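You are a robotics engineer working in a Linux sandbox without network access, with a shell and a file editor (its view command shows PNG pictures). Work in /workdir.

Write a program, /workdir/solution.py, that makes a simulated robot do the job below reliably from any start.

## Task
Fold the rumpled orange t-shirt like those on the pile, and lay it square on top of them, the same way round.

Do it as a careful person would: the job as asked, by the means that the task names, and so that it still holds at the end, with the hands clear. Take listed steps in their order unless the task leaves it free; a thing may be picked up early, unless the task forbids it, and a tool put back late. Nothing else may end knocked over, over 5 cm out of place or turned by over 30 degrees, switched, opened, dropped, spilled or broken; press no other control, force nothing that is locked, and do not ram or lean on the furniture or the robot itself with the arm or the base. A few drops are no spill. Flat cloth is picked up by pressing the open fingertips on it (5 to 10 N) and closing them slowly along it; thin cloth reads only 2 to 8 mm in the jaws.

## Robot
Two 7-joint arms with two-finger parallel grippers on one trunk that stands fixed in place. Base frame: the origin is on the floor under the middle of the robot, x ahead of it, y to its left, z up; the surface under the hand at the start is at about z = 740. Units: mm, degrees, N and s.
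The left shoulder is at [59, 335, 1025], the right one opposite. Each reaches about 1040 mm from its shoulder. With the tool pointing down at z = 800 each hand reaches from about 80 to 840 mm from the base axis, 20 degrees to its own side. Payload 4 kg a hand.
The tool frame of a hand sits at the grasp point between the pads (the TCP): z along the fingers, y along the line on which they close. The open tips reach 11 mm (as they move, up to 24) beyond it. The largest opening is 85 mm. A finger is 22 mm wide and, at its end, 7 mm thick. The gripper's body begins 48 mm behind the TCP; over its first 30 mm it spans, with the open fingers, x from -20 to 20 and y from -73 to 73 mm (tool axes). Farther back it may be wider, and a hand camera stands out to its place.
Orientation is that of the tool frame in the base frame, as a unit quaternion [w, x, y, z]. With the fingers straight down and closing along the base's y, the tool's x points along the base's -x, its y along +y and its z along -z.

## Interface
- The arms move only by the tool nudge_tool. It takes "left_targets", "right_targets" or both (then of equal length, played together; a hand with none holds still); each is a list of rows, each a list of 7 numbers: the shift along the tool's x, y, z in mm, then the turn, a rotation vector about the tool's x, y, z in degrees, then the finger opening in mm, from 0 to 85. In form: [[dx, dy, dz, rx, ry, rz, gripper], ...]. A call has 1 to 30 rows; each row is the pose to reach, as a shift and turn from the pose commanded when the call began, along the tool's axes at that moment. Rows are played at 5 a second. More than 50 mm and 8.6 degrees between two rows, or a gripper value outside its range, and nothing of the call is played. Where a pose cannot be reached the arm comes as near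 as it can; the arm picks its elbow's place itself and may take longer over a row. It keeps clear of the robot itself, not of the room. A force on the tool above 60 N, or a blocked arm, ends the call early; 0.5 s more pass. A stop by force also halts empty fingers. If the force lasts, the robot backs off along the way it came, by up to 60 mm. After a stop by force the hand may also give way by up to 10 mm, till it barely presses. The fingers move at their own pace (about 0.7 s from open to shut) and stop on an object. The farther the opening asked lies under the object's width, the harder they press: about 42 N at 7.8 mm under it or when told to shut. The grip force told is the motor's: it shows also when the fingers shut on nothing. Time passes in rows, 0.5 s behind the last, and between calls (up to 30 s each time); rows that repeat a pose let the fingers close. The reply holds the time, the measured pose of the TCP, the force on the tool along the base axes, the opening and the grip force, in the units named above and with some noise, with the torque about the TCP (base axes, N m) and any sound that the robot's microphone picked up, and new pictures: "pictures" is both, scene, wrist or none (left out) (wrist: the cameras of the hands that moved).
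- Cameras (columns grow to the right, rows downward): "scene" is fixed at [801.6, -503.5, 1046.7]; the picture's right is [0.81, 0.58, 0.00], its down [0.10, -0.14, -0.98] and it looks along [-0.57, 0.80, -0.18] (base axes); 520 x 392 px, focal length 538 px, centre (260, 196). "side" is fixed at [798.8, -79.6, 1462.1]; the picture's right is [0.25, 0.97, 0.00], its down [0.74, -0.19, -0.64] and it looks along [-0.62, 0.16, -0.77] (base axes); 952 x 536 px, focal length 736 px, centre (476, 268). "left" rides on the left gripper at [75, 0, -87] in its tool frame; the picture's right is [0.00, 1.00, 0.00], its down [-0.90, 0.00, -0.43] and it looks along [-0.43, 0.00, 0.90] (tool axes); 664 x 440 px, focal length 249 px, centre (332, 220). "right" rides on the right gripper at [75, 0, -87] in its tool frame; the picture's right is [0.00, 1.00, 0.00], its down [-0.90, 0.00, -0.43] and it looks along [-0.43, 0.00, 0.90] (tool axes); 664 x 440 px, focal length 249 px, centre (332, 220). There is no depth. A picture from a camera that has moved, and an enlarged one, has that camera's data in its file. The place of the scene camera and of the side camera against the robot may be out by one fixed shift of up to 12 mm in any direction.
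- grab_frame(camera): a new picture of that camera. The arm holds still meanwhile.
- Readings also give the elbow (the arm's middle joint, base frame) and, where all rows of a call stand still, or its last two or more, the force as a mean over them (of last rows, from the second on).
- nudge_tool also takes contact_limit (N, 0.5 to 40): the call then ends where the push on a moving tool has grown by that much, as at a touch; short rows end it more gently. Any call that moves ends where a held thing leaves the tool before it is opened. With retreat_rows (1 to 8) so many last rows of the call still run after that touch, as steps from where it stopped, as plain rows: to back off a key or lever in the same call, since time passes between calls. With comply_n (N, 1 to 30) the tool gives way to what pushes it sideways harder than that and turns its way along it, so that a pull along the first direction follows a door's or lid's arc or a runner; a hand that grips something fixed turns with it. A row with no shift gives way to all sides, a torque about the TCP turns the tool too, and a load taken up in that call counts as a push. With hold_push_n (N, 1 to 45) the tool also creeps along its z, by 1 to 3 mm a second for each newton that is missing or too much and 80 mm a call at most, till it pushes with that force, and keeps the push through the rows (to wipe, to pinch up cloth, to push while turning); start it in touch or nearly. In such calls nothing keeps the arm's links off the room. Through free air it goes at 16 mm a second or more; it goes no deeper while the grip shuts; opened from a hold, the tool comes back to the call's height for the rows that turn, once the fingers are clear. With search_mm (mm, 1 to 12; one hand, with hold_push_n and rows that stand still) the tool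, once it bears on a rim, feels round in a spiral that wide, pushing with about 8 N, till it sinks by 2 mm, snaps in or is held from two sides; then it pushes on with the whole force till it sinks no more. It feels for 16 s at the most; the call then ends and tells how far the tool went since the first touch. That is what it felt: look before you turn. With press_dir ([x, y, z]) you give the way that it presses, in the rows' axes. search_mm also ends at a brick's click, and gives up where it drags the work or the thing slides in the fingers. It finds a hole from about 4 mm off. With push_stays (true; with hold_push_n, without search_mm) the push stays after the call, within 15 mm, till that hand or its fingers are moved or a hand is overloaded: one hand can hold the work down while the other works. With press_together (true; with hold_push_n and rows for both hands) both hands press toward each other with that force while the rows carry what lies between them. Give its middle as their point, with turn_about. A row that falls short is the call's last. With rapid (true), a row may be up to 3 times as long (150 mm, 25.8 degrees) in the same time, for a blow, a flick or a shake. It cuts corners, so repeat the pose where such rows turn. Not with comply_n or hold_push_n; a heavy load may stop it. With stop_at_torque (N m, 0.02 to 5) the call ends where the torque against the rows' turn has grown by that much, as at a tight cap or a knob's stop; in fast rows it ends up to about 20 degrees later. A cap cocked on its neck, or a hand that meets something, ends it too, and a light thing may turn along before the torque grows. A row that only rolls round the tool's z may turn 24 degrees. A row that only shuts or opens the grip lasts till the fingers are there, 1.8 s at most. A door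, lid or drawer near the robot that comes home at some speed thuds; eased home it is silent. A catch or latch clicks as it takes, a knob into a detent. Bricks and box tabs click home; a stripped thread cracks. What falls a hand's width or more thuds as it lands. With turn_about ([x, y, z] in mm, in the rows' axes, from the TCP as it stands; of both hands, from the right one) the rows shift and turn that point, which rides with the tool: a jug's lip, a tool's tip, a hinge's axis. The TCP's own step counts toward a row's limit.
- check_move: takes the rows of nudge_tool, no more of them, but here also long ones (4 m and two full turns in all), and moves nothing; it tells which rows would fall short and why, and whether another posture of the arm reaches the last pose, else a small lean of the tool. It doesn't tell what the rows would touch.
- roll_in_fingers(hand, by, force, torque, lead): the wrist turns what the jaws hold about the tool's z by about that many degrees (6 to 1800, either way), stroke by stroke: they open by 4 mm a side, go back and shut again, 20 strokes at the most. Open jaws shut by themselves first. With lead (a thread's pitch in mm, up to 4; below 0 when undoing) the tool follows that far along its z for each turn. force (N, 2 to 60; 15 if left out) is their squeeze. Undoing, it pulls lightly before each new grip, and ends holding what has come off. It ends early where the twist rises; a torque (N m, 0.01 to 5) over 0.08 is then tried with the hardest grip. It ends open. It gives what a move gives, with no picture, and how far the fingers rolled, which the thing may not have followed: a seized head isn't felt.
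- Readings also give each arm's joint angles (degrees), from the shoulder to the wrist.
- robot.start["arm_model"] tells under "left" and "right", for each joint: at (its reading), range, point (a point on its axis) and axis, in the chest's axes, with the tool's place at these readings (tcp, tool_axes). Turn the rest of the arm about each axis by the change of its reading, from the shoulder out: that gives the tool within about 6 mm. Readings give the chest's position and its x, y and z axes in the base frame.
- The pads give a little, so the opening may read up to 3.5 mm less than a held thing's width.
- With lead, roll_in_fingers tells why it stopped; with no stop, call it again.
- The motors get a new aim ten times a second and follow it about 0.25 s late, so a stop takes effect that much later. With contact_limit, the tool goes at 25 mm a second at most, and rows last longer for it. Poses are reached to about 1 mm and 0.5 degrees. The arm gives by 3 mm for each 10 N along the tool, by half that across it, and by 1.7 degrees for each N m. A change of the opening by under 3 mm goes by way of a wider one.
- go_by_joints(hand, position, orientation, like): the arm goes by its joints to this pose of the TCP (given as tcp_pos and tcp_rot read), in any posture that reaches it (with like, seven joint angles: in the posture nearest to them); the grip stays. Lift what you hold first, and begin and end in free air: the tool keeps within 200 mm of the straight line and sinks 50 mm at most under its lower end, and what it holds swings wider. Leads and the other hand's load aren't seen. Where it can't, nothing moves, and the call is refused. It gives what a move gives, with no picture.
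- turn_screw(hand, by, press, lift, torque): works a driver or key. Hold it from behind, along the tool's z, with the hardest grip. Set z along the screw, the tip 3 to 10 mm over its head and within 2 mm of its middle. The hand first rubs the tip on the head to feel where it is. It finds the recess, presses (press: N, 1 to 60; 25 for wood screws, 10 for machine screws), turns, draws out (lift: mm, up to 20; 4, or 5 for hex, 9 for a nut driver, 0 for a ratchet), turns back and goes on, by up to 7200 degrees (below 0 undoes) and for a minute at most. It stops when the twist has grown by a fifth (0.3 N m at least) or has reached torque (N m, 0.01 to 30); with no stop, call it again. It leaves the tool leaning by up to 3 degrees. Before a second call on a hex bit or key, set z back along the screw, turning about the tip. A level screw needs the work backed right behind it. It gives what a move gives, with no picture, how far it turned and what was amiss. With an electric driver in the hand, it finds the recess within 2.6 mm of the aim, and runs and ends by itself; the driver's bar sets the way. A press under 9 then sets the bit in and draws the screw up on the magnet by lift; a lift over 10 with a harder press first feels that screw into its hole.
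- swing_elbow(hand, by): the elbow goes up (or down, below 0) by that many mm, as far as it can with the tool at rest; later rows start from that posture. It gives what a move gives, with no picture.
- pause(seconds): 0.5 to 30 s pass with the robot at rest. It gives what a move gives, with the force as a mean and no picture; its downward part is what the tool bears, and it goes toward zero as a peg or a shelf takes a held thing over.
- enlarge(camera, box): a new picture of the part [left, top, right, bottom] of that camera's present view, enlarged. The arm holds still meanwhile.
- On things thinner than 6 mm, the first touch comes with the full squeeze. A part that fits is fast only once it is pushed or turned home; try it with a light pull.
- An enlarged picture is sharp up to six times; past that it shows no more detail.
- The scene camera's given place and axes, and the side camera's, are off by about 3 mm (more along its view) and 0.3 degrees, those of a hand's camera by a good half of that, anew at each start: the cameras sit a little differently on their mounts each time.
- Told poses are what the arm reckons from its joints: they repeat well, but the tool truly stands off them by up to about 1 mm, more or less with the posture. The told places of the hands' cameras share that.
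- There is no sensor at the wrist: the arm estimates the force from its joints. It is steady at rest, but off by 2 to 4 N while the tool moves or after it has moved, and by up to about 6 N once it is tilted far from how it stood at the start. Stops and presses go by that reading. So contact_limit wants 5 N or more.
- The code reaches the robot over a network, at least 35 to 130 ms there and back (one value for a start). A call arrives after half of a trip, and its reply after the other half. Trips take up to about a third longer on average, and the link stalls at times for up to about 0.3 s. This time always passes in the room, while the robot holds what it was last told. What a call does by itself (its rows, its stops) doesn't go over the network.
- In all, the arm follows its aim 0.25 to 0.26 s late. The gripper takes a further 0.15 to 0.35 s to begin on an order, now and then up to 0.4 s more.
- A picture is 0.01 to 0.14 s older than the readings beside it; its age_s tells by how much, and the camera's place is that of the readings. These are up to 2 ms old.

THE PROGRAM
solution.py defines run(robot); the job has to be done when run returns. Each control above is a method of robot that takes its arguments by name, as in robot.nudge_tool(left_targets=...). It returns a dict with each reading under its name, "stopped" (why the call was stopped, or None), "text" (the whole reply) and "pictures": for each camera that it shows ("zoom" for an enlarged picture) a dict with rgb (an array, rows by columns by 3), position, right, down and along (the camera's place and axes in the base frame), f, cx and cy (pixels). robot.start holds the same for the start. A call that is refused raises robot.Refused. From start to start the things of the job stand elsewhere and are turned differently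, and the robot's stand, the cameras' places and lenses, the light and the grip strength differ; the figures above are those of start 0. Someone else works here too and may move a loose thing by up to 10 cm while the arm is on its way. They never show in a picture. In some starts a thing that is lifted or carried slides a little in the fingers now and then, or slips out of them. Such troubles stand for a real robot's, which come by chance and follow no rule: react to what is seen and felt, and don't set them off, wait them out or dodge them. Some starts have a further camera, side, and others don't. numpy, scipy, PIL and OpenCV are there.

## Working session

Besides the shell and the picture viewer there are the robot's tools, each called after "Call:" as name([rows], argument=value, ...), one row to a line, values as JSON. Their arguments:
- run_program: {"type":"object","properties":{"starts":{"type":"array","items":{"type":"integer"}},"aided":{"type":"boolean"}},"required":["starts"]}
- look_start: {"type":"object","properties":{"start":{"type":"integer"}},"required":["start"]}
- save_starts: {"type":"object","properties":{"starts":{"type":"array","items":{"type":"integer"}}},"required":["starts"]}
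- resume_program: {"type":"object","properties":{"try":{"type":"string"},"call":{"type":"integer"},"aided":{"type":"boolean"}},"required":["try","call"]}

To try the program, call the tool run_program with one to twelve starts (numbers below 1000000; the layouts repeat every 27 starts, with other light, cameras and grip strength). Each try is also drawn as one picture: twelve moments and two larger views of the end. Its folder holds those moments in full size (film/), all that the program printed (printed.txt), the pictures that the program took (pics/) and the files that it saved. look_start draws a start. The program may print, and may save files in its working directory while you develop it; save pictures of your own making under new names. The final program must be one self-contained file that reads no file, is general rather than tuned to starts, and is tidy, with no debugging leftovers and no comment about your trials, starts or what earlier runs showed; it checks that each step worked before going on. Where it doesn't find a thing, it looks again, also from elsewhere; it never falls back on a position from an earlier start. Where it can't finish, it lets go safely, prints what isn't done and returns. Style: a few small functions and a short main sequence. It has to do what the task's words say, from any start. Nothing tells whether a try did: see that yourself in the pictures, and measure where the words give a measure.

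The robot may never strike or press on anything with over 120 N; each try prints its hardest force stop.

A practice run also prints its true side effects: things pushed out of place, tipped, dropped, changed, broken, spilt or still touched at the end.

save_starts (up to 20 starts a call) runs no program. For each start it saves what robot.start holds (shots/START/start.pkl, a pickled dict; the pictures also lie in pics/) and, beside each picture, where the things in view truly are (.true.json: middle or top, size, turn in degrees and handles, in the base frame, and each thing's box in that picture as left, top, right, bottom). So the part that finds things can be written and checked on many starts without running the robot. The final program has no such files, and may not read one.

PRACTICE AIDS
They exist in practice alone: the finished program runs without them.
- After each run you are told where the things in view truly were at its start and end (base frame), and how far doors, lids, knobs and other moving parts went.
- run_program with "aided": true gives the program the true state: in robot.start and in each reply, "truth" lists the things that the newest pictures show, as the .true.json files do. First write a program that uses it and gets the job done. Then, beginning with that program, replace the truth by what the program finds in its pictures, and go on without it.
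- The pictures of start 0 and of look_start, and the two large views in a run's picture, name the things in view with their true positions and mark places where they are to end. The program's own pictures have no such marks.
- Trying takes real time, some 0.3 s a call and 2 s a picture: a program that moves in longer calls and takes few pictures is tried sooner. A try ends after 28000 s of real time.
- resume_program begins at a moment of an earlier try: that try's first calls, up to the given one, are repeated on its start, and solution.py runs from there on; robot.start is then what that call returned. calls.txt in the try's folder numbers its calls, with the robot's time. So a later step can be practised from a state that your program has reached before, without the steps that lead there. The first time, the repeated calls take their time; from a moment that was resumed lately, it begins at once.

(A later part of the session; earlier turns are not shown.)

View /workdir/v/a.png

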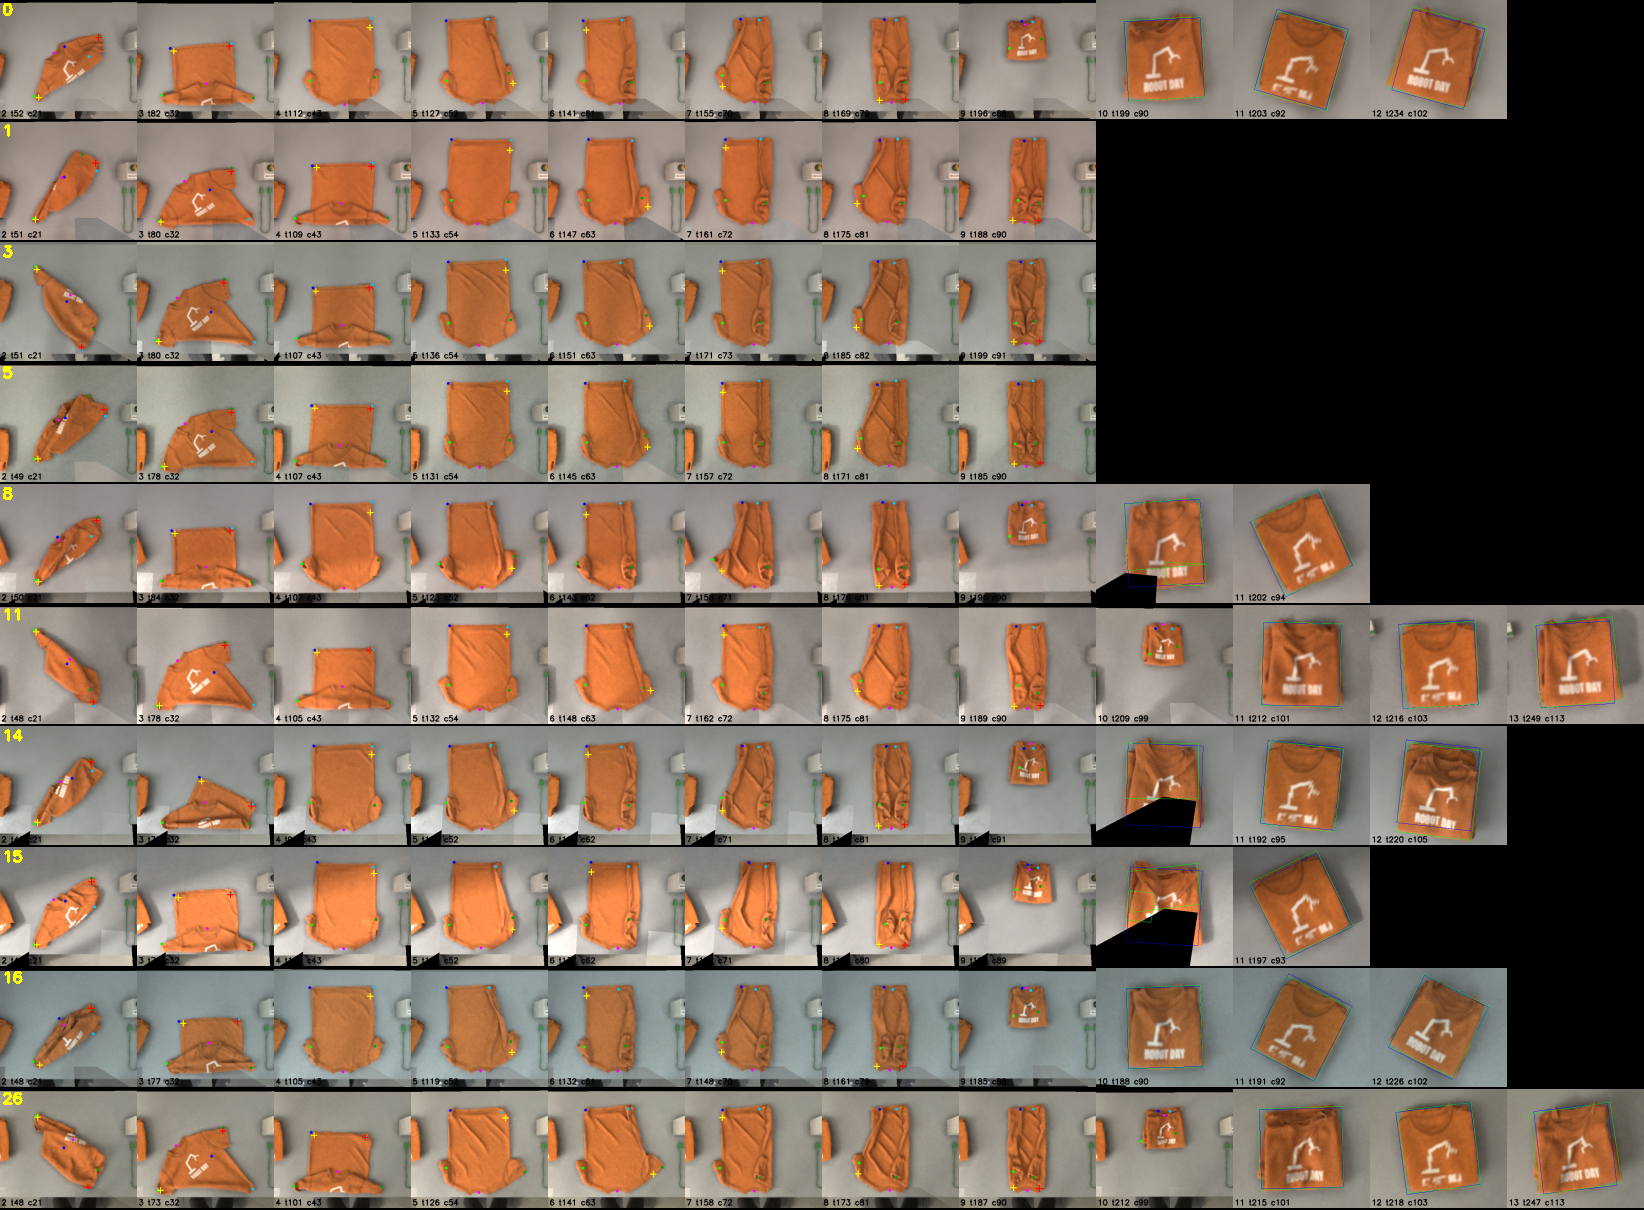

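```bash
cd /workdir && cat build.sh && wc -l src/*.py && cat src/1_arms.py src/2_see.py
```

```text
cd /workdir; cat src/[1-4]_*.py src/9_dev.py $1 > solution.py; python3 -c "import ast;ast.parse(open('solution.py').read())" && wc -l solution.py
  197 src/1_arms.py
  166 src/2_see.py
  187 src/3_bench.py
  177 src/4_job.py
   54 src/9_dev.py
  781 total
"""Spread out a rumpled t-shirt, fold it like those on the pile and lay it on top of them.

Lengths are in mm and angles in degrees. A hand's place is that of its shut fingertips; its
tilt is a vector in the table's plane that tells which way the fingers lean, and how far.
"""
from dataclasses import dataclass
from itertools import combinations

import cv2
import numpy as np
from scipy import ndimage
from scipy.spatial.transform import Rotation

HANDS = ("left", "right")
SIDE = {"left": 1, "right": -1}
TABLE = 740.0
TIP = 24.0                              # from the TCP to the shut fingertips
SHOULDER = {hand: np.array([59.0, 335.0 * SIDE[hand], 1025.0]) for hand in HANDS}
UPPER_ARM, FOREARM, HAND = 420.0, 314.0, 334.0
EASY_POSTURE = [0, 15, -25, 55, 10, 100, -30]
FIELDS = {"xy": slice(0, 2), "z": 2, "yaw": 3, "tilt": slice(4, 6), "grip": 6}

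BODY_WIDTH, BODY_LENGTH, SLEEVE_SPAN = 334.0, 472.0, 500.0

CELL = 2.0                              # size of a cell in the top view of the table
GRID = np.stack(np.mgrid[100:1000:CELL, -900:1000:CELL], -1)


class Setback(Exception):
    """A step did not work."""


def unit(v):
    return np.asarray(v, float) / max(np.linalg.norm(v), 1e-9)


def distance(a, b):
    return np.linalg.norm(np.subtract(a, b), axis=-1)


def direction(angle):
    return np.array([np.cos(np.radians(angle)), np.sin(np.radians(angle))])


def heading(v):
    return np.degrees(np.arctan2(v[1], v[0]))


def wrapped(angle):
    return (angle + 180) % 360 - 180


@dataclass
class Frame:
    """Axes on the table: the first at `angle` from the base's x, the second to the left of it."""
    origin: np.ndarray
    angle: float

    @property
    def axes(self):
        return np.array([direction(self.angle), direction(self.angle + 90)])

    def at(self, ahead, left=0.0):
        return self.origin + np.array([ahead, left]) @ self.axes

    def local(self, points):
        return (points - self.origin) @ self.axes.T

    def turned(self, angle):
        return Frame(self.origin, self.angle + angle)


# ---------------------------------------------------------------- moving the arms

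def leaning(tilt):
    return Rotation.from_rotvec([tilt[1], -tilt[0], 0], degrees=True)


def orientation(pose):
    """At yaw 0 the fingers close along y and the hand's camera is on the far side."""
    return leaning(pose[4:6]) * Rotation.from_euler("xz", [180, pose[3]], degrees=True)


def strain(tip, tilt):
    """1 if the arm is too short for a tip (from its shoulder) at this tilt, -1 if cramped, else 0."""
    lean = np.radians(np.linalg.norm(tilt))
    fingers = np.append(unit(tilt) * np.sin(lean), -np.cos(lean))
    wrist = tip - HAND * fingers
    span, out = np.linalg.norm(wrist), unit(wrist[:2])
    if not 275 < span < 708 + 16 * np.sin(lean):
        return 1 if span > 275 else -1
    forearm = np.arcsin(wrist[2] / span) - np.arccos((span ** 2 + FOREARM ** 2 - UPPER_ARM ** 2) / (2 * span * FOREARM))
    bend = np.degrees(forearm - np.arctan2(fingers[:2] @ out, -fingers[2])) + 90
    sideways = np.degrees(abs(fingers[:2] @ [-out[1], out[0]]))
    return 1 if np.hypot(bend, sideways / 2) > 105 else -1 if bend + sideways < 18 else 0


def within_reach(hand, pose, along=None):
    """The pose, leant (along a given line, if that helps) as little as the arm needs to reach it."""
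    tip, tilt = pose[:3] - SHOULDER[hand], pose[4:6].copy()
    tip *= min(1, 1052 / np.linalg.norm(tip))
    pointing = unit(tip[:2]) * np.degrees(np.arccos(-unit(tip)[2]))
    easier = unit(pointing - tilt)
    if along is not None and abs(easier @ along) > 0.7 and np.linalg.norm(tip[:2]) < 860:
        easier = along * np.sign(easier @ along)
    for _ in range(int(2 * distance(pointing, tilt))):
        if not (way := strain(tip, tilt)):
            break
        tilt += 0.5 * way * easier
    return np.array([*(SHOULDER[hand] + tip), pose[3], *tilt, pose[6]])


def in_steps(starts, ends, step, turn):
    """Poses for each hand from its start to its end, at most `step` and `turn` apart."""
    count = int(max(distance(starts[h][:3], ends[h][:3]) for h in ends) / step) + 1
    while True:
        poses = {h: [within_reach(h, p) for p in np.linspace(starts[h], ends[h], count + 1)[1:]] for h in ends}
        widest = max(np.degrees((orientation(a).inv() * orientation(b)).magnitude())
                     for h in ends for a, b in zip([starts[h]] + poses[h], poses[h]))
        if widest <= turn or count > 60:
            return poses
        count = int(count * widest / turn) + 1


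class Arms:
    """Both arms. A pose is the array x, y, z, yaw, tilt (two numbers), grip."""

    def __init__(self, robot):
        self.robot = robot
        self.reading = robot.start
        self.grip = {h: min(85.0, robot.start[h + "_gripper_width"]) for h in HANDS}

    def call(self, tool, **arguments):
        try:
            self.reading = getattr(self.robot, tool)(**arguments)
        except self.robot.Refused as refusal:
            raise Setback(f"a move was refused: {refusal}")
        dev_call(self, tool, arguments)  #dev
        if self.reading["stopped"] and "contact_limit" not in arguments:
            raise Setback(f"a move was stopped: {self.reading['stopped']}")

    def tool(self, hand):
        turn = Rotation.from_quat(np.roll(self.reading[hand + "_tcp_rot"], -1))
        return np.array(self.reading[hand + "_tcp_pos"], float), turn

    def pose(self, hand):
        tcp, turn = self.tool(hand)
        fingers = turn.apply([0, 0, 1])
        tilt = unit(fingers[:2]) * np.degrees(np.arccos(min(1.0, -fingers[2])))
        yaw = heading((leaning(tilt).inv() * turn).apply([1, 0, 0]))
        return np.array([*(tcp + TIP * fingers), yaw, *tilt, self.grip[hand]])

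    def place(self, hand):
        return self.pose(hand)[:2]

    def holding(self, least=1.2):
        return [h for h in HANDS if self.grip[h] == 0 and self.reading[h + "_gripper_width"] > least]

    def rows(self, hand, poses):
        tcp, turn = self.tool(hand)
        return [[*turn.inv().apply(p[:3] - orientation(p).apply([0, 0, TIP]) - tcp).tolist(),
                 *(turn.inv() * orientation(p)).as_rotvec(degrees=True).tolist(), float(p[6])] for p in poses]

    def move(self, ways, step=44, **options):
        """Move the hands together through waypoints, each a dict of the FIELDS that change."""
        now = {h: self.pose(h) for h in ways}
        path = {h: [] for h in ways}
        for index in range(max(map(len, ways.values()))):
            goal = {h: now[h].copy() for h in ways}
            for hand, way in ways.items():
                for field, value in way[min(index, len(way) - 1)].items():
                    goal[hand][FIELDS[field]] = value
                goal[hand] = within_reach(hand, goal[hand])
            for hand, poses in in_steps(now, goal, step, 22 if options.get("rapid") else 8).items():
                path[hand] += poses
            now = goal
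        for first in range(0, max(map(len, path.values())), 30):
            part = {h: path[h][first:first + 30] for h in ways}
            self.grip.update({h: part[h][-1][6] for h in ways})
            self.call("nudge_tool", **{h + "_targets": self.rows(h, part[h]) for h in ways}, **options)
            if self.reading["stopped"]:
                return
            if "hold_push_n" not in options and any(distance(part[h][-1][:3], self.pose(h)[:3]) > 20 for h in ways):
                raise Setback("an arm fell short of its aim")

    def unwind(self, hand, pose):
        """Go to a pose in free air by the joints, into an easy posture."""
        pose = within_reach(hand, pose)
        turn = orientation(pose)
        self.call("go_by_joints", hand=hand, position=(pose[:3] - turn.apply([0, 0, TIP])).tolist(),
                  orientation=np.roll(turn.as_quat(), 1).tolist(), like=EASY_POSTURE)

    def is_wound_up(self, hand):
        return np.abs(np.subtract(self.reading[hand + "_joint angles"], EASY_POSTURE))[:5].max() > 60

    def picture(self, hand):
        return self.robot.grab_frame(camera=hand)["pictures"][hand]


# ---------------------------------------------------------------- seeing

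def colours_at(picture, places, z):
    """What a hand camera shows of a grid of places at height z; NaN where they are hidden."""
    rays = np.dstack([places, np.full(places.shape[:2], z)]) - picture["position"]
    depth = np.maximum(rays @ picture["along"], 1.0)
    right, down = rays @ picture["right"] / depth, rays @ picture["down"] / depth
    column, row = (np.float32(picture[c] + picture["f"] * v - 0.5) for c, v in (("cx", right), ("cy", down)))
    smooth = cv2.GaussianBlur(np.float32(picture["rgb"]) + 1, (0, 0), 0.7)
    colours = cv2.remap(smooth, column, row, cv2.INTER_LINEAR, borderValue=[np.nan] * 3)
    behind_fingers = (down > 0.09) & (abs(right) > 0.3) & (abs(right) < 0.36 + 1.6 * down)
    colours[behind_fingers | (down > 0.52)] = np.nan
    return colours


def redness(view):
    return (view[..., 0] - view[..., 1]) / view.sum(-1)


def top_view(picture, z):
    """The GRID at height z, in colours relative to the table's."""
    view = colours_at(picture, GRID, z)
    below = view[(abs(GRID - [600, picture["position"][1]]) < [250, 600]).all(-1) & np.isfinite(view[..., 0])]
    return view / np.median(below[redness(below) <= np.percentile(redness(below), 60)], 0)


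def disc(radius):
    return cv2.getStructuringElement(cv2.MORPH_ELLIPSE, (2 * int(radius / CELL) + 1,) * 2)


def morph(mask, operation, radius):
    return cv2.morphologyEx(np.uint8(mask), operation, disc(radius)) > 0


def cloth_and_print(pictures, z):
    """Masks of the orange cloth that all pictures agree on, and of the white print on it."""
    views = [top_view(picture, z) for picture in pictures]
    orange = np.fmin.reduce([redness(view) for view in views]) > 0.14
    cloth = morph(ndimage.binary_fill_holes(morph(orange, cv2.MORPH_CLOSE, 6)), cv2.MORPH_OPEN, 6)
    white = np.fmax.reduce([view[..., 2] for view in views]) > 0.9
    return cloth, white & morph(cloth, cv2.MORPH_ERODE, 8)


def outline(mask):
    contour = max(cv2.findContours(np.uint8(mask), cv2.RETR_EXTERNAL, cv2.CHAIN_APPROX_NONE)[0], key=len)
    return GRID[contour[:, 0, 1], contour[:, 0, 0]]


@dataclass
class Packet(Frame):
    """A folded shirt. The origin is its middle and the first axis points to its collar."""
    length: float
    width: float
    fullness: float

    def covers(self, points, margin):
        return (abs(self.local(points)) < np.array([self.length, self.width]) / 2 + margin).all(-1)


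def extents(mask, frame, stations):
    """How far the mask reaches along the frame's first axis, at stations on its second."""
    ahead, left = frame.local(GRID[mask]).T
    return np.array([ahead[abs(left - station) < 3].max(initial=-50) for station in stations])


def fit_packet(mask, printed):
    """The rectangle that fits the mask. The chest print lies at the end away from the collar."""
    middle, size, angle = cv2.minAreaRect(np.float32(outline(mask)))
    collar = middle - GRID[mask & printed].mean(0) if (mask & printed).any() else [1, 0]
    frame = Frame(np.array(middle), wrapped(angle + 90 * np.round((heading(collar) - angle) / 90)))
    stations = np.linspace(-0.35, 0.35, 25) * min(size)
    sides = np.array([extents(mask, frame.turned(turn), stations) for turn in (0, 180, 90, -90)])
    top, bottom, left, right = np.percentile(sides, 65, axis=1)
    skew = np.degrees(np.polyfit(stations, sides.mean(0), 1)[0])
    return Packet(frame.at((top - bottom) / 2, (left - right) / 2), frame.angle - skew,
                  top + bottom, left + right, mask.sum() * CELL ** 2 / np.prod(np.add(size, CELL)))


def find_packets(cloth, printed):
    """A rectangle fitted to each lump of cloth; lumps that barely touch are told apart."""
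    cores, count = ndimage.label(ndimage.distance_transform_edt(cloth) * CELL > 50)
    gap, nearest = ndimage.distance_transform_edt(cores == 0, return_indices=True)
    lumps = cores[tuple(nearest)] * (cloth & (gap * CELL < 80))
    return [fit_packet(lumps == k, printed) for k in range(1, count + 1)]


def top_of(packet, pictures):
    """The height at which both hand cameras agree best on the packet's pattern."""
    places = packet.origin + np.stack(np.mgrid[-90:90:CELL, -80:80:CELL], -1) @ packet.axes

    def agreement(z):
        a, b = (colours_at(picture, places, z)[..., 2] for picture in pictures)
        seen = np.isfinite(a + b)
        return np.corrcoef(a[seen], b[seen])[0, 1] if seen.mean() > 0.2 else -1
    return max(np.arange(TABLE + 10, TABLE + 130, 2), key=agreement)


def near_edge(views, cloth):
    """The x of the table's near edge: the last long step in brightness before the cloth."""
    grey = np.log(np.hstack([view.sum(-1)[:, abs(GRID[0, :, 1]) < 300] for view in views]))
    steps = abs(np.ma.median(np.ma.masked_invalid(grey[6:] - grey[:-6]), axis=1)).filled(0)
    xs, first_cloth = GRID[3:-3, 0, 0], GRID[cloth][:, 0].min()
    found = xs[(steps > 0.08) & (xs < first_cloth - 15)]
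    return found.max() if len(found) else first_cloth - 15


def free_lane(views, edge, cloth, pile):
    """Right and left bound of the widest stretch of table with nothing but the shirt on it."""
    contrast = np.fmax.reduce([abs(view - np.roll(view, 4, axis)).max(-1) for view in views for axis in (0, 1)])
    taken = ((contrast > 0.25) & ~morph(cloth, cv2.MORPH_DILATE, 60)) | pile.covers(GRID, 5)
    xs, ys = GRID[:, 0, 0], GRID[0, :, 1]
    free = (taken[(xs > edge + 25) & (xs < edge + 550)].sum(0) < 4) & (abs(ys) < 650)
    lanes, _ = ndimage.label(free)
    return ys[lanes == 1 + np.argmax(np.bincount(lanes)[1:])][[0, -1]]


def find_corners(shirt):
    """Places just inside the corners of the outline."""
    kernel = np.float32(disc(44)) / disc(44).sum()
    rim = outline(shirt)
    cells = tuple(np.int32((rim - GRID[0, 0]) / CELL).T)
    sharpness = ndimage.gaussian_filter1d(0.5 - cv2.filter2D(np.float32(shirt), -1, kernel)[cells], 3, mode="wrap")
    peaks = (sharpness == ndimage.maximum_filter1d(sharpness, 31, mode="wrap")) & (sharpness > 0.03)
    return np.array([inside(shirt, corner, 18) for corner in rim[peaks]])


def inside(shirt, corner, depth):
    points = GRID[shirt]
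    return corner + depth * unit(points[distance(points, corner) < 40].mean(0) - corner)


def find_hem(shirt):
    """The end of the outline most like a hem: how well it fits, and its frame, facing the collar."""
    points, depth = GRID[::2, ::2][shirt[::2, ::2]], 170

    def fit(angle):
        frame = Frame(np.zeros(2), angle)
        ahead, left = frame.local(points).T
        start = np.percentile(ahead, 1) - 3
        left = left[ahead < start + depth]
        common = (abs(left - left.mean()) < BODY_WIDTH / 2).sum()
        both = len(left) + BODY_WIDTH * depth / (2 * CELL) ** 2 - common
        return common / both, Frame(frame.at(start, left.mean()), angle)
    return max(map(fit, range(-180, 180, 2)), key=lambda found: found[0])


def farthest(points, toward):
    return points[np.argmax(points @ toward)]


def flat_frame(shirt, hem):
    """Frame from the neck toward the hem if the body lies flat and whole, else None."""
    rim = hem.local(outline(shirt))
    neck = [farthest(rim[abs(rim[:, 1] - 60 * side) < 60], [1, 0]) for side in (1, -1)]
    origin = hem.at(*np.mean(neck, 0))
    frame = Frame(origin, heading(hem.at(85) - origin))
    ahead, left = np.moveaxis(frame.local(GRID), -1, 0)
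    shoulders = np.interp(abs(left), [0, 35, 55, 145, 262], [26, 20, 0, 47, 88])
    body = (ahead > shoulders + 14) & (ahead < BODY_LENGTH - 30) & (abs(left) < 145)
    bounds = (ahead > shoulders - 25) & (ahead < BODY_LENGTH + 20) & (abs(left) < np.where(ahead < 240, 290, 185))
    missing, stray = (body & ~shirt).sum() * CELL ** 2, (shirt & ~bounds).sum() * CELL ** 2
    note("flat?", missing, stray, neck, frame)  #dev
    whole = missing < 600 and stray < 600 and abs(distance(*neck) - 110) < 35
    return frame if whole and abs(distance(origin, hem.origin) - BODY_LENGTH) < 22 else None
```

```bash
cd /workdir && cat src/3_bench.py src/4_job.py src/9_dev.py
```

```text
# ---------------------------------------------------------------- the workplace

class Bench:
    """What is known of the table: the pile, its top and the free place to work on."""

    def __init__(self, arms):
        self.arms = arms
        self.middle = np.array([540.0, 50.0])
        self.pile = None
        self.pile_top = None

    def viewpoint(self, hand, y):
        return np.array([self.middle[0] - 70, y + 160 * SIDE[hand], TABLE + 490, 0, 14, 0, 85])

    def pictures(self, y):
        """Raise both hands over the line y and take a picture with each."""
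        poses = {h: self.viewpoint(h, y) for h in HANDS}
        self.arms.move({h: [dict(z=max(TABLE + 220, self.arms.pose(h)[2])),
                            {field: poses[h][part] for field, part in FIELDS.items()}] for h in HANDS},
                       step=80, rapid=True)
        for hand in filter(self.arms.is_wound_up, HANDS):
            self.arms.unwind(hand, poses[hand])
        return [self.arms.picture(hand) for hand in HANDS]

    def survey(self):
        """Find the pile and choose where to spread the shirt."""
        for hand in HANDS:
            self.arms.unwind(hand, self.viewpoint(hand, 50 + 60 * SIDE[hand]))
        for y in (120, 300, -200):
            pictures = self.pictures(y)
            cloth, printed = cloth_and_print(pictures, TABLE + 25)
            folded = [p for p in find_packets(cloth, printed) if p.fullness > 0.85 and p.width > 150]
            note("survey", find_packets(cloth, printed))  #dev
            if folded:
                break
        else:
            raise Setback("no pile of folded shirts was found")
        self.pile = max(folded, key=lambda packet: packet.fullness)
        self.pile_top = top_of(self.pile, pictures)
        pictures = self.pictures(0)
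        views = [top_view(picture, TABLE) for picture in pictures]
        cloth = morph(cloth_and_print(pictures, TABLE)[0], cv2.MORPH_OPEN, 20)
        edge = near_edge(views, cloth)
        right, left = free_lane(views, edge, cloth, self.pile)
        spare = max(0.0, (left - right) / 2 - 330)
        self.middle = np.array([max(edge + 20, 280) + BODY_LENGTH / 2,
                                np.clip(0, (left + right) / 2 - spare, (left + right) / 2 + spare)])
        note("bench", edge, right, left, self.middle, self.pile, self.pile_top)  #dev

    def look(self, height=6):
        """Masks of the loose shirt and of its print. Follows the pile if that has been moved."""
        for y in (self.middle[1], self.pile.origin[1] - 100, self.middle[1] - 150):
            pictures = self.pictures(y)
            for packet in find_packets(*cloth_and_print(pictures, TABLE + 25)):
                same_size = distance([packet.length, packet.width], [self.pile.length, self.pile.width]) < 20
                if same_size and packet.fullness > 0.85 and distance(packet.origin, self.pile.origin) < 130:
                    self.pile.origin, self.pile.angle = packet.origin, packet.angle
            cloth, printed = cloth_and_print(pictures, TABLE + height)
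            lumps, _ = ndimage.label(morph(cloth & ~self.pile.covers(GRID, 15), cv2.MORPH_OPEN, 6))
            areas = np.bincount(lumps.ravel(), minlength=2)[1:] * CELL ** 2
            if areas.max() > 20000:
                shirt = lumps == 1 + np.argmax(areas)
                dev_look(self, pictures, shirt, printed & shirt, height)  #dev
                return shirt, printed & shirt
        raise Setback("the shirt was not found")

    def look_down_on(self, packet, z):
        """Measure a folded shirt from straight above, with its rim at height z."""
        x, y = packet.origin
        self.arms.move({h: [dict(z=max(TABLE + 220, self.arms.pose(h)[2])),
                            dict(xy=xy, z=TABLE + 400, yaw=0, tilt=(10, 0), grip=85)]
                        for h, xy in zip(HANDS, [(x - 80, y), (450, min(y - 350, -100))])}, step=80, rapid=True)
        picture = self.arms.picture("left")
        found = [p for p in find_packets(*cloth_and_print([picture], z)) if distance(p.origin, packet.origin) < 130]
        dev_down(picture, packet, found, z)  #dev
        if not found:
            raise Setback("a folded shirt is no longer where it was")
        return found[0]


# ---------------------------------------------------------------- handling cloth

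def aside(bench, hand):
    """The waypoint at which an idle hand is out of the other's way."""
    return dict(xy=(450, SIDE[hand] * max(380, 540 + SIDE[hand] * bench.middle[1])), z=TABLE + 440, yaw=0, tilt=(0, 0))


def nearer_hand(place):
    return "left" if place[1] > 0 else "right"


def pinch(bench, places, yaws, follow=(0, 0), tilts=None):
    """Press the open fingertips on the cloth and shut them; a hand without a place stands aside."""
    arms, ways, opening = bench.arms, {}, 36
    for hand in HANDS:
        if hand not in places:
            ways[hand] = [aside(bench, hand)]
            continue
        floor = bench.pile_top if bench.pile.covers(places[hand], 30) else TABLE
        pose = np.array([*places[hand], floor, yaws[hand], *(tilts[hand] if tilts else (0, 0)), opening])
        tilt = within_reach(hand, pose, along=direction(yaws[hand]))[4:6]
        ways[hand] = [dict(xy=places[hand] - np.radians(tilt) * up, z=floor + up + np.linalg.norm(tilt) / 6,
                           yaw=yaws[hand], tilt=tilt, grip=opening) for up in (100, 8)]
    arms.move({h: way[:1] for h, way in ways.items()}, step=70, rapid=True)
    arms.move({h: ways[h][1:] for h in places})
    arms.move({h: [{}] * 3 + [dict(xy=arms.place(h) + np.multiply(follow, (opening - g) / 2), grip=g) for g in (18, 0)]
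               for h in places}, hold_push_n=7)
    if len(arms.holding()) < len(places):
        raise Setback("the fingers shut on nothing")


def let_go(arms, away=(0, 0)):
    """Open the shut hands and draw them off, up and by `away`. Returns the places where they let go."""
    places = {h: arms.place(h) for h in HANDS if arms.grip[h] == 0}
    if places:
        arms.move({h: [dict(grip=32)] for h in places})
        arms.move({h: [dict(xy=places[h] + away, z=arms.pose(h)[2] + up) for up in (35, 78)] for h in places})
    return list(places.values())


def abreast(frame, width, stations):
    """Waypoints for the hands side by side, through (ahead, height) stations of a frame."""
    return {h: [dict(xy=frame.at(ahead, SIDE[h] * width / 2), z=TABLE + up, yaw=frame.angle, tilt=(0, 0))
                for ahead, up in stations] for h in HANDS}


def stretch(arms, most):
    """Draw the hands apart till the cloth between them is taut; returns how far apart they are."""
    left, right = (arms.place(h) for h in HANDS)
    arms.move({h: [dict(xy=(left + right + SIDE[h] * most * unit(left - right)) / 2)] for h in HANDS},
              step=10, contact_limit=5)
    if len(arms.holding()) < 2:
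        raise Setback("the shirt slipped from a hand")
    return distance(*(arms.place(h) for h in HANDS))


def lift_and_lay(bench, left, right, angle, travel):
    """Hang the shirt from two places, stretch it and trail it onto the table.

    The hands turn till they are abreast at `angle`, and lay it going ahead (travel 1) or back (-1).
    Returns the places where they let go.
    """
    arms = bench.arms
    start, width = wrapped(heading(left - right) - 90), distance(left, right)
    dev_mark(left, right)  #dev
    pinch(bench, dict(left=left, right=right), dict(left=start, right=start))
    ways = {h: [] for h in HANDS}
    for share, up in ((0, 80), (0.3, 200), (0.55, 300), (0.8, 400), (1, 490)):
        frame = Frame((left + right) / 2 * (1 - share) + bench.middle * share, start + (angle - start) * share)
        for hand, way in abreast(frame, min(width - 25, 450), [(0, up)]).items():
            ways[hand] += way
    arms.move(ways)
    width = stretch(arms, 560) - 6
    note("width", width)  #dev
    stations = [(-285, 470), (-220, 390), (100, 70), (210, 25)]
    arms.move(abreast(frame, min(width, 500), [(travel * ahead, up) for ahead, up in stations]))
    return let_go(arms)


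def trail(bench, hand, side):
    """Hang the shirt from one hand and trail it aslant over the table, toward the left (1) or right (-1)."""
    line = Frame(bench.middle, 90 - 47 * SIDE[nearer_hand(bench.middle)])
    bench.arms.move({hand: [dict(z=max(TABLE + 200, bench.arms.pose(hand)[2]))] + [
        dict(xy=line.at(side * ahead), z=TABLE + up, yaw=0, tilt=(0, 0))
        for ahead, up in ((0, 610), (-260, 615), (-255, 570), (170, 125), (265, 30))]})
    return let_go(bench.arms)


def put_down(bench):
    """After a setback: lay whatever is still held on the free table, and let go."""
    arms = bench.arms
    for _ in range(2):
        hands = [h for h in arms.holding() if arms.pose(h)[2] > TABLE + 35]
        try:
            if len(hands) == 2:
                width = distance(*(arms.place(h) for h in HANDS)) - 10
                arms.move(abreast(Frame(bench.middle, 0), width, [(0, 300), (-100, 30)]))
            elif hands:
                idle, = set(HANDS) - set(hands)
                arms.move({idle: [dict(grip=32, z=max(arms.pose(idle)[2], TABLE + 200)), aside(bench, idle)]})
                return trail(bench, hands[0], SIDE[hands[0]])
            break
        except Setback as setback:
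            print("While putting the shirt down:", setback)
    return let_go(arms)


# ---------------------------------------------------------------- the steps of the job

def hang_by_a_tip(bench, shirt, held):
    """Hang the shirt from the corner that sticks out farthest, and lay it out long."""
    hand, middle, corners = nearer_hand(bench.middle), GRID[shirt].mean(0), find_corners(shirt)
    sticking_out = np.min([distance(corners, place) for place in held or [middle]], axis=0)
    place = corners[np.argmax(sticking_out * (distance(corners, SHOULDER[hand][:2]) < 880))]
    dev_mark(place)  #dev
    pinch(bench, {hand: place}, {hand: heading(place - middle) % 180 - 90})
    return trail(bench, hand, np.sign(place[1] - middle[1]))


def lay_by_corners(bench, shirt, held):
    """Lay the shirt by the corner that hung lowest and the held one that is farthest from it.

    From a sleeve, the hem's other side hangs lowest; from these two, the other sleeve.
    """
    corners = find_corners(shirt)
    down = unit(GRID[shirt].mean(0) - held[0]) if len(held) == 1 else [1, 0]
    lowest = farthest(corners, down)
    partner = max(held, key=lambda place: distance(place, lowest))
    right, left = sorted([lowest, corners[np.argmin(distance(corners, partner))]], key=lambda place: place[1])
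    if distance(left, right) < 200:
        return hang_by_a_tip(bench, shirt, held)
    return lift_and_lay(bench, left, right, angle=0, travel=-1)


def lay_by_sleeves(bench, shirt, hem):
    """Lay an open shirt by its sleeves, so that its hem falls straight."""
    rim = outline(shirt)
    rim = rim[abs(hem.local(rim)[:, 0] - hem.local(rim)[:, 0].max() + 90) < 20]
    sleeves = [inside(shirt, farthest(rim, side * hem.axes[1]), 16) for side in (1, -1)]
    right, left = sorted(sleeves, key=lambda place: place[1])
    return lift_and_lay(bench, left, right, angle=0, travel=-1)


def lay_by_hem(bench, shirt, hem, face_up):
    """Lay the shirt face down, collar first, by its hem; a half turn is made in two goes."""
    rim = outline(shirt)
    rim = rim[hem.local(rim)[:, 0] < 100]
    corners = [inside(shirt, farthest(rim, direction(hem.angle + turn)), 19) for turn in (-135, 135)]
    left, right = corners[::-1] if face_up else corners
    if abs(wrapped(heading(left - right) - 90)) < 108:
        return lift_and_lay(bench, left, right, angle=0, travel=1)
    return lift_and_lay(bench, right, left, angle=-90 * np.sign(bench.middle[1] or 1), travel=1)


def spread_out(bench):
    """Lift and lay the shirt till it lies flat, face down, its collar toward the robot."""
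    held, done = [], []
    for _ in range(DEV_LAYS):
        shirt, printed = bench.look()
        fit, hem = find_hem(shirt)
        is_open = fit > 0.87 and shirt.sum() * CELL ** 2 > 0.86 * BODY_WIDTH * BODY_LENGTH
        face_up = printed.sum() * CELL ** 2 > 500 if is_open else abs(hem.angle) < 90
        in_place = is_open and not face_up and abs(hem.angle) > 165
        note("hem", fit, hem, "area", shirt.sum() * 4, "print", printed.sum() * 4, is_open, face_up)  #dev
        if in_place and fit > 0.965 and (frame := flat_frame(shirt, hem)):
            return frame, shirt
        try:
            if in_place and done[-1:] == ["hem"]:
                step, held = "sleeves", lay_by_sleeves(bench, shirt, hem)
            elif is_open or (fit > 0.87 and done[-1:] != ["hem"]):
                step, held = "hem", lay_by_hem(bench, shirt, hem, face_up)
            elif "tip" in done[-2:] and done[-1] != "hem":
                step, held = "corners", lay_by_corners(bench, shirt, held)
            else:
                step, held = "tip", hang_by_a_tip(bench, shirt, held)
            done.append(step)
        except Setback as setback:
            print("While spreading the shirt:", setback)
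            was_lifted = any(bench.arms.pose(h)[2] > TABLE + 35 for h in bench.arms.holding())
            held = put_down(bench)
            held, done = (held, ["tip"]) if was_lifted and len(held) == 1 else ([], [])
    raise Setback("the shirt would not lie flat")


def fold_over(arms, toward, radii, rise, landing, lean):
    """Swing each holding hand in an arc of its radius over a crease, and let go."""
    ways = {}
    for hand, radius in radii.items():
        start = arms.pose(hand)
        ways[hand] = [dict(xy=start[:2] + toward * radius * (1 - np.cos(np.pi * t)),
                           z=TABLE + 6 + (landing - 6) * t + rise * radius * np.sin(np.pi * t),
                           tilt=start[4:6] - toward * lean * t) for t in np.linspace(0, 1, 9)[1:]]
    arms.move(ways, step=30)
    let_go(arms, away=25 * toward)


def fold_sides(bench, frame, shirt):
    """Fold each side onto the back, first at the hem and then at the sleeve."""
    half = 99
    for side in (-1, 1):
        outward = frame.turned(90 * side)
        for ahead, slant in ((BODY_LENGTH - 45, 3), (115, -3)):
            inward = -direction(outward.angle + side * slant)
            edge, = extents(shirt, outward, [-side * ahead])
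            if edge < half + 22:
                continue
            place = frame.at(ahead, side * (edge - 10))
            hand = nearer_hand(place)
            dev_mark(place)  #dev
            pinch(bench, {hand: place}, {hand: frame.angle}, follow=inward)
            radius = outward.local(bench.arms.place(hand))[0] - half
            fold_over(bench.arms, inward, {hand: radius}, rise=0.85, landing=22, lean=30)
            shirt, _ = bench.look()
            note("edges", side, extents(shirt, outward, -side * np.arange(50, 460, 50)).round())  #dev
    return shirt


def fold_in_half(bench, frame, shirt):
    """Carry the shoulders over onto the hem."""
    points = frame.local(GRID[shirt])
    lanes = {h: points[abs(points[:, 1] - 72 * SIDE[h]) < 4, 0] for h in HANDS}
    length = np.mean([lane.max() for lane in lanes.values()])
    places = {h: frame.at(lanes[h].min() + 14, 72 * SIDE[h]) for h in HANDS}
    dev_mark(*places.values())  #dev
    pinch(bench, places, {h: frame.angle + 90 * SIDE[h] for h in HANDS},
          tilts={h: -8 * SIDE[h] * frame.axes[1] for h in HANDS})
    radii = {h: length / 2 - frame.local(bench.arms.place(h))[0] for h in HANDS}
    fold_over(bench.arms, frame.axes[0], radii, rise=0.8, landing=28, lean=15)
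    packet = fit_packet(*bench.look(height=15))
    return bench.look_down_on(packet, TABLE + 12)


def by_the_sides(packet, stations):
    """Waypoints at both sides of a packet, from (ahead, half spacing, z, lean, grip).

    The fingers close from above and below. They point inward, and as much ahead as the reach asks.
    """
    ways = {}
    for hand, side in SIDE.items():
        corner = np.append(packet.at(90, 70 * side), TABLE + 20) - SHOULDER[hand]
        yaws = packet.angle + side * np.arange(15, 50, 2)
        yaw = next((yaw for yaw in yaws if strain(1.02 * corner, 44 * direction(yaw - 90 * side)) < 1), yaws[-5])
        ways[hand] = [dict(xy=packet.at(ahead, half * side), z=z, yaw=yaw, tilt=lean * direction(yaw - 90 * side),
                           grip=grip) for ahead, half, z, lean, grip in stations]
    return ways


def stack(bench, packet):
    """Slide a finger under each side of the packet by its open end, hang it and trail it onto the pile."""
    arms, top = bench.arms, bench.pile_top
    pile = bench.look_down_on(bench.pile, top - 5)
    hold, half = packet.length / 2 - 32, packet.width / 2 - 8
    arms.move(by_the_sides(packet, [(hold, half + 50, TABLE + 250, 30, 60), (hold, half, TABLE + 110, 44, 60),
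                                    (hold, half, TABLE + 27, 44, 60)]))
    arms.move(by_the_sides(packet, [(hold, half, TABLE + 18, 44, 60)] * 2
                           + [(hold, half - 42, TABLE + 18, 44, 60)]), step=8)
    arms.move(by_the_sides(packet, [(hold - 4, half - 32, TABLE + 16, 44, grip) for grip in (30, 0)]))
    if len(arms.holding(least=5)) < 2:
        raise Setback("the folded shirt was not caught")
    half -= 28
    arms.move(by_the_sides(packet, [(hold + ahead, half, z, 48, 0) for ahead, z in (
        (-10, TABLE + 70), (-70, TABLE + 180), (-150, top + 240))]), step=30)
    arms.move(by_the_sides(pile, [(hold - 215, half, top + up, 48, 0) for up in (240, 215)]), step=30)
    arms.move(by_the_sides(pile, [(hold + ahead, half, top + up, 48, 0)
                                  for ahead, up in ((-170, 160), (-60, 60), (-4, 28))]), step=20)
    arms.move({h: [dict(grip=30)] for h in HANDS})
    arms.move(by_the_sides(pile, [(hold - 20, half + 55, top + 40, 48, 30), (hold - 40, half + 70, top + 130, 44, 30)]), step=20)
    result = bench.look_down_on(pile, top + 18)
    note("result", pile, packet, result, pile.local(result.origin))  #dev


def run(robot):
    bench = Bench(Arms(robot))
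    bench.survey()
    try:
        frame, shirt = spread_out(bench)
        shirt = fold_sides(bench, frame, shirt)
        packet = fold_in_half(bench, frame, shirt)
        stack(bench, packet)
    except Setback as setback:
        print("Setback:", setback)
        put_down(bench)


import time, pickle, builtins, re
DEV = dict(t0=time.time(), k=0, im=None, truth=None, time=0, calls=0)
DEV_LAYS = 10
np.set_printoptions(precision=1, suppress=True, linewidth=200, legacy='1.25')
def note(*a):
    s = re.sub(r'(\d{2,}\.\d|\d\.\d{3})\d+', r'\1', ' '.join(map(str, a))).replace('array', '')
    with open('log.txt', 'a') as f: builtins.print(f"[{DEV['time']:.0f}|{time.time()-DEV['t0']:.0f}|{DEV['calls']}]", s, file=f)
def print(*a): note('PRINT', *a); builtins.print(*[str(x)[:100] for x in a])
def dev_call(arms, tool, args):
    l = arms.reading; DEV['time'] = l['time']; DEV['calls'] += 1
    extra = [x for x in l['text'].split('\n') if not x.startswith(('left_', 'right_', 'time', 'chest', 'left joints', 'right joints'))]
    note(' .', tool[:5], [k for k in args if k in ('hold_push_n', 'contact_limit', 'rapid')] or '', extra or '', *[
        f"\n      {h[0]}: {arms.pose(h).round().astype(int)} F{l[h+'_wrist_force']} w{l[h+'_gripper_width']} g{l[h+'_gripper_force']} q{[round(q) for q in l[h+'_joint angles']]}" for h in HANDS])
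def dev_picture(self, hand):
    r = self.robot.grab_frame(camera=hand); DEV['calls'] += 1
    for t in r.get('truth') or []:
        if t['name'] == 'orange t-shirt': DEV['truth'] = t
    return r['pictures'][hand]
Arms.picture = dev_picture
def dev_px(p): return int((DEV['y1'] - p[1]) / 2), int((DEV['x1'] - p[0]) / 2)
def dev_look(bench, pictures, shirt, printed, height):
    DEV['k'] += 1; DEV['x1'], DEV['y1'] = bench.middle + [340, 380]
    G = np.stack(np.mgrid[0:660:2, 0:760:2], -1); G = np.array([DEV['x1'], DEV['y1']]) - G
    a, b = (colours_at(p, G, TABLE + height) for p in pictures)
    im = np.ascontiguousarray(np.nan_to_num(np.where(np.isnan(a), b, a)).clip(0, 255).astype('u1')[..., ::-1])
    im = cv2.convertScaleAbs(im, alpha=140 / max(1, np.median(im[..., 1])))
    T = DEV['truth']
    if T:
        for c, col in zip(T['own_corners'] + [T['neck']], [(255, 0, 0), (255, 200, 0), (0, 160, 0), (0, 255, 0), (255, 0, 255)]): cv2.circle(im, dev_px(c), 4, col, -1)
    cv2.putText(im, f"{DEV['k']} t{DEV['time']:.0f} c{DEV['calls']}", (4, 322), 0, .7, (0, 0, 0), 2)
    DEV['im'] = im; cv2.imwrite(f"o{DEV['k']:02d}.png", im)
    pickle.dump(dict(shirt=np.packbits(shirt), printed=np.packbits(printed), truth=T, middle=bench.middle, calls=DEV['calls']), open(f"o{DEV['k']:02d}.pkl", 'wb'))
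    note('LOOK', DEV['k'], T and {k: T[k] for k in ('lies_open', 'top_z')})
def dev_mark(*pts):
    for p, col in zip(pts, [(0, 255, 255), (0, 0, 255)]): cv2.drawMarker(DEV['im'], dev_px(p), col, cv2.MARKER_CROSS, 16, 2)
    cv2.imwrite(f"o{DEV['k']:02d}.png", DEV['im'])
def dev_down(picture, packet, found, z):
    DEV['k'] += 1; o = packet.origin + [165, 190]
    im = np.ascontiguousarray(np.nan_to_num(colours_at(picture, o - np.stack(np.mgrid[0:330, 0:380], -1), z)).clip(0, 255).astype('u1')[..., ::-1])
    im = cv2.convertScaleAbs(im, alpha=140 / max(1, np.percentile(im[..., 1], 75)))
    for p, col in [(packet, (255, 0, 0))] + [(f, (0, 255, 0)) for f in found]:
        cv2.polylines(im, [np.int32([(o - p.at(a * p.length / 2, b * p.width / 2))[::-1] for a, b in ((1, 1), (1, -1), (-1, -1), (-1, 1))])], True, col, 1)
    cv2.putText(im, f"{DEV['k']} t{DEV['time']:.0f} c{DEV['calls']}", (4, 322), 0, .7, (0, 0, 0), 2)
    cv2.imwrite(f"o{DEV['k']:02d}.png", im); note('DOWN', DEV['k'], found, DEV['truth'] and {k: v for k, v in DEV['truth'].items() if k not in ('name', 'box')})

def guarded(f):
    def g(robot):
        try: f(robot)
        except Exception as e:
            import traceback; note('CRASH', traceback.format_exc()); builtins.print('CRASH', repr(e)[:80])
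    return g
run = guarded(run)
```

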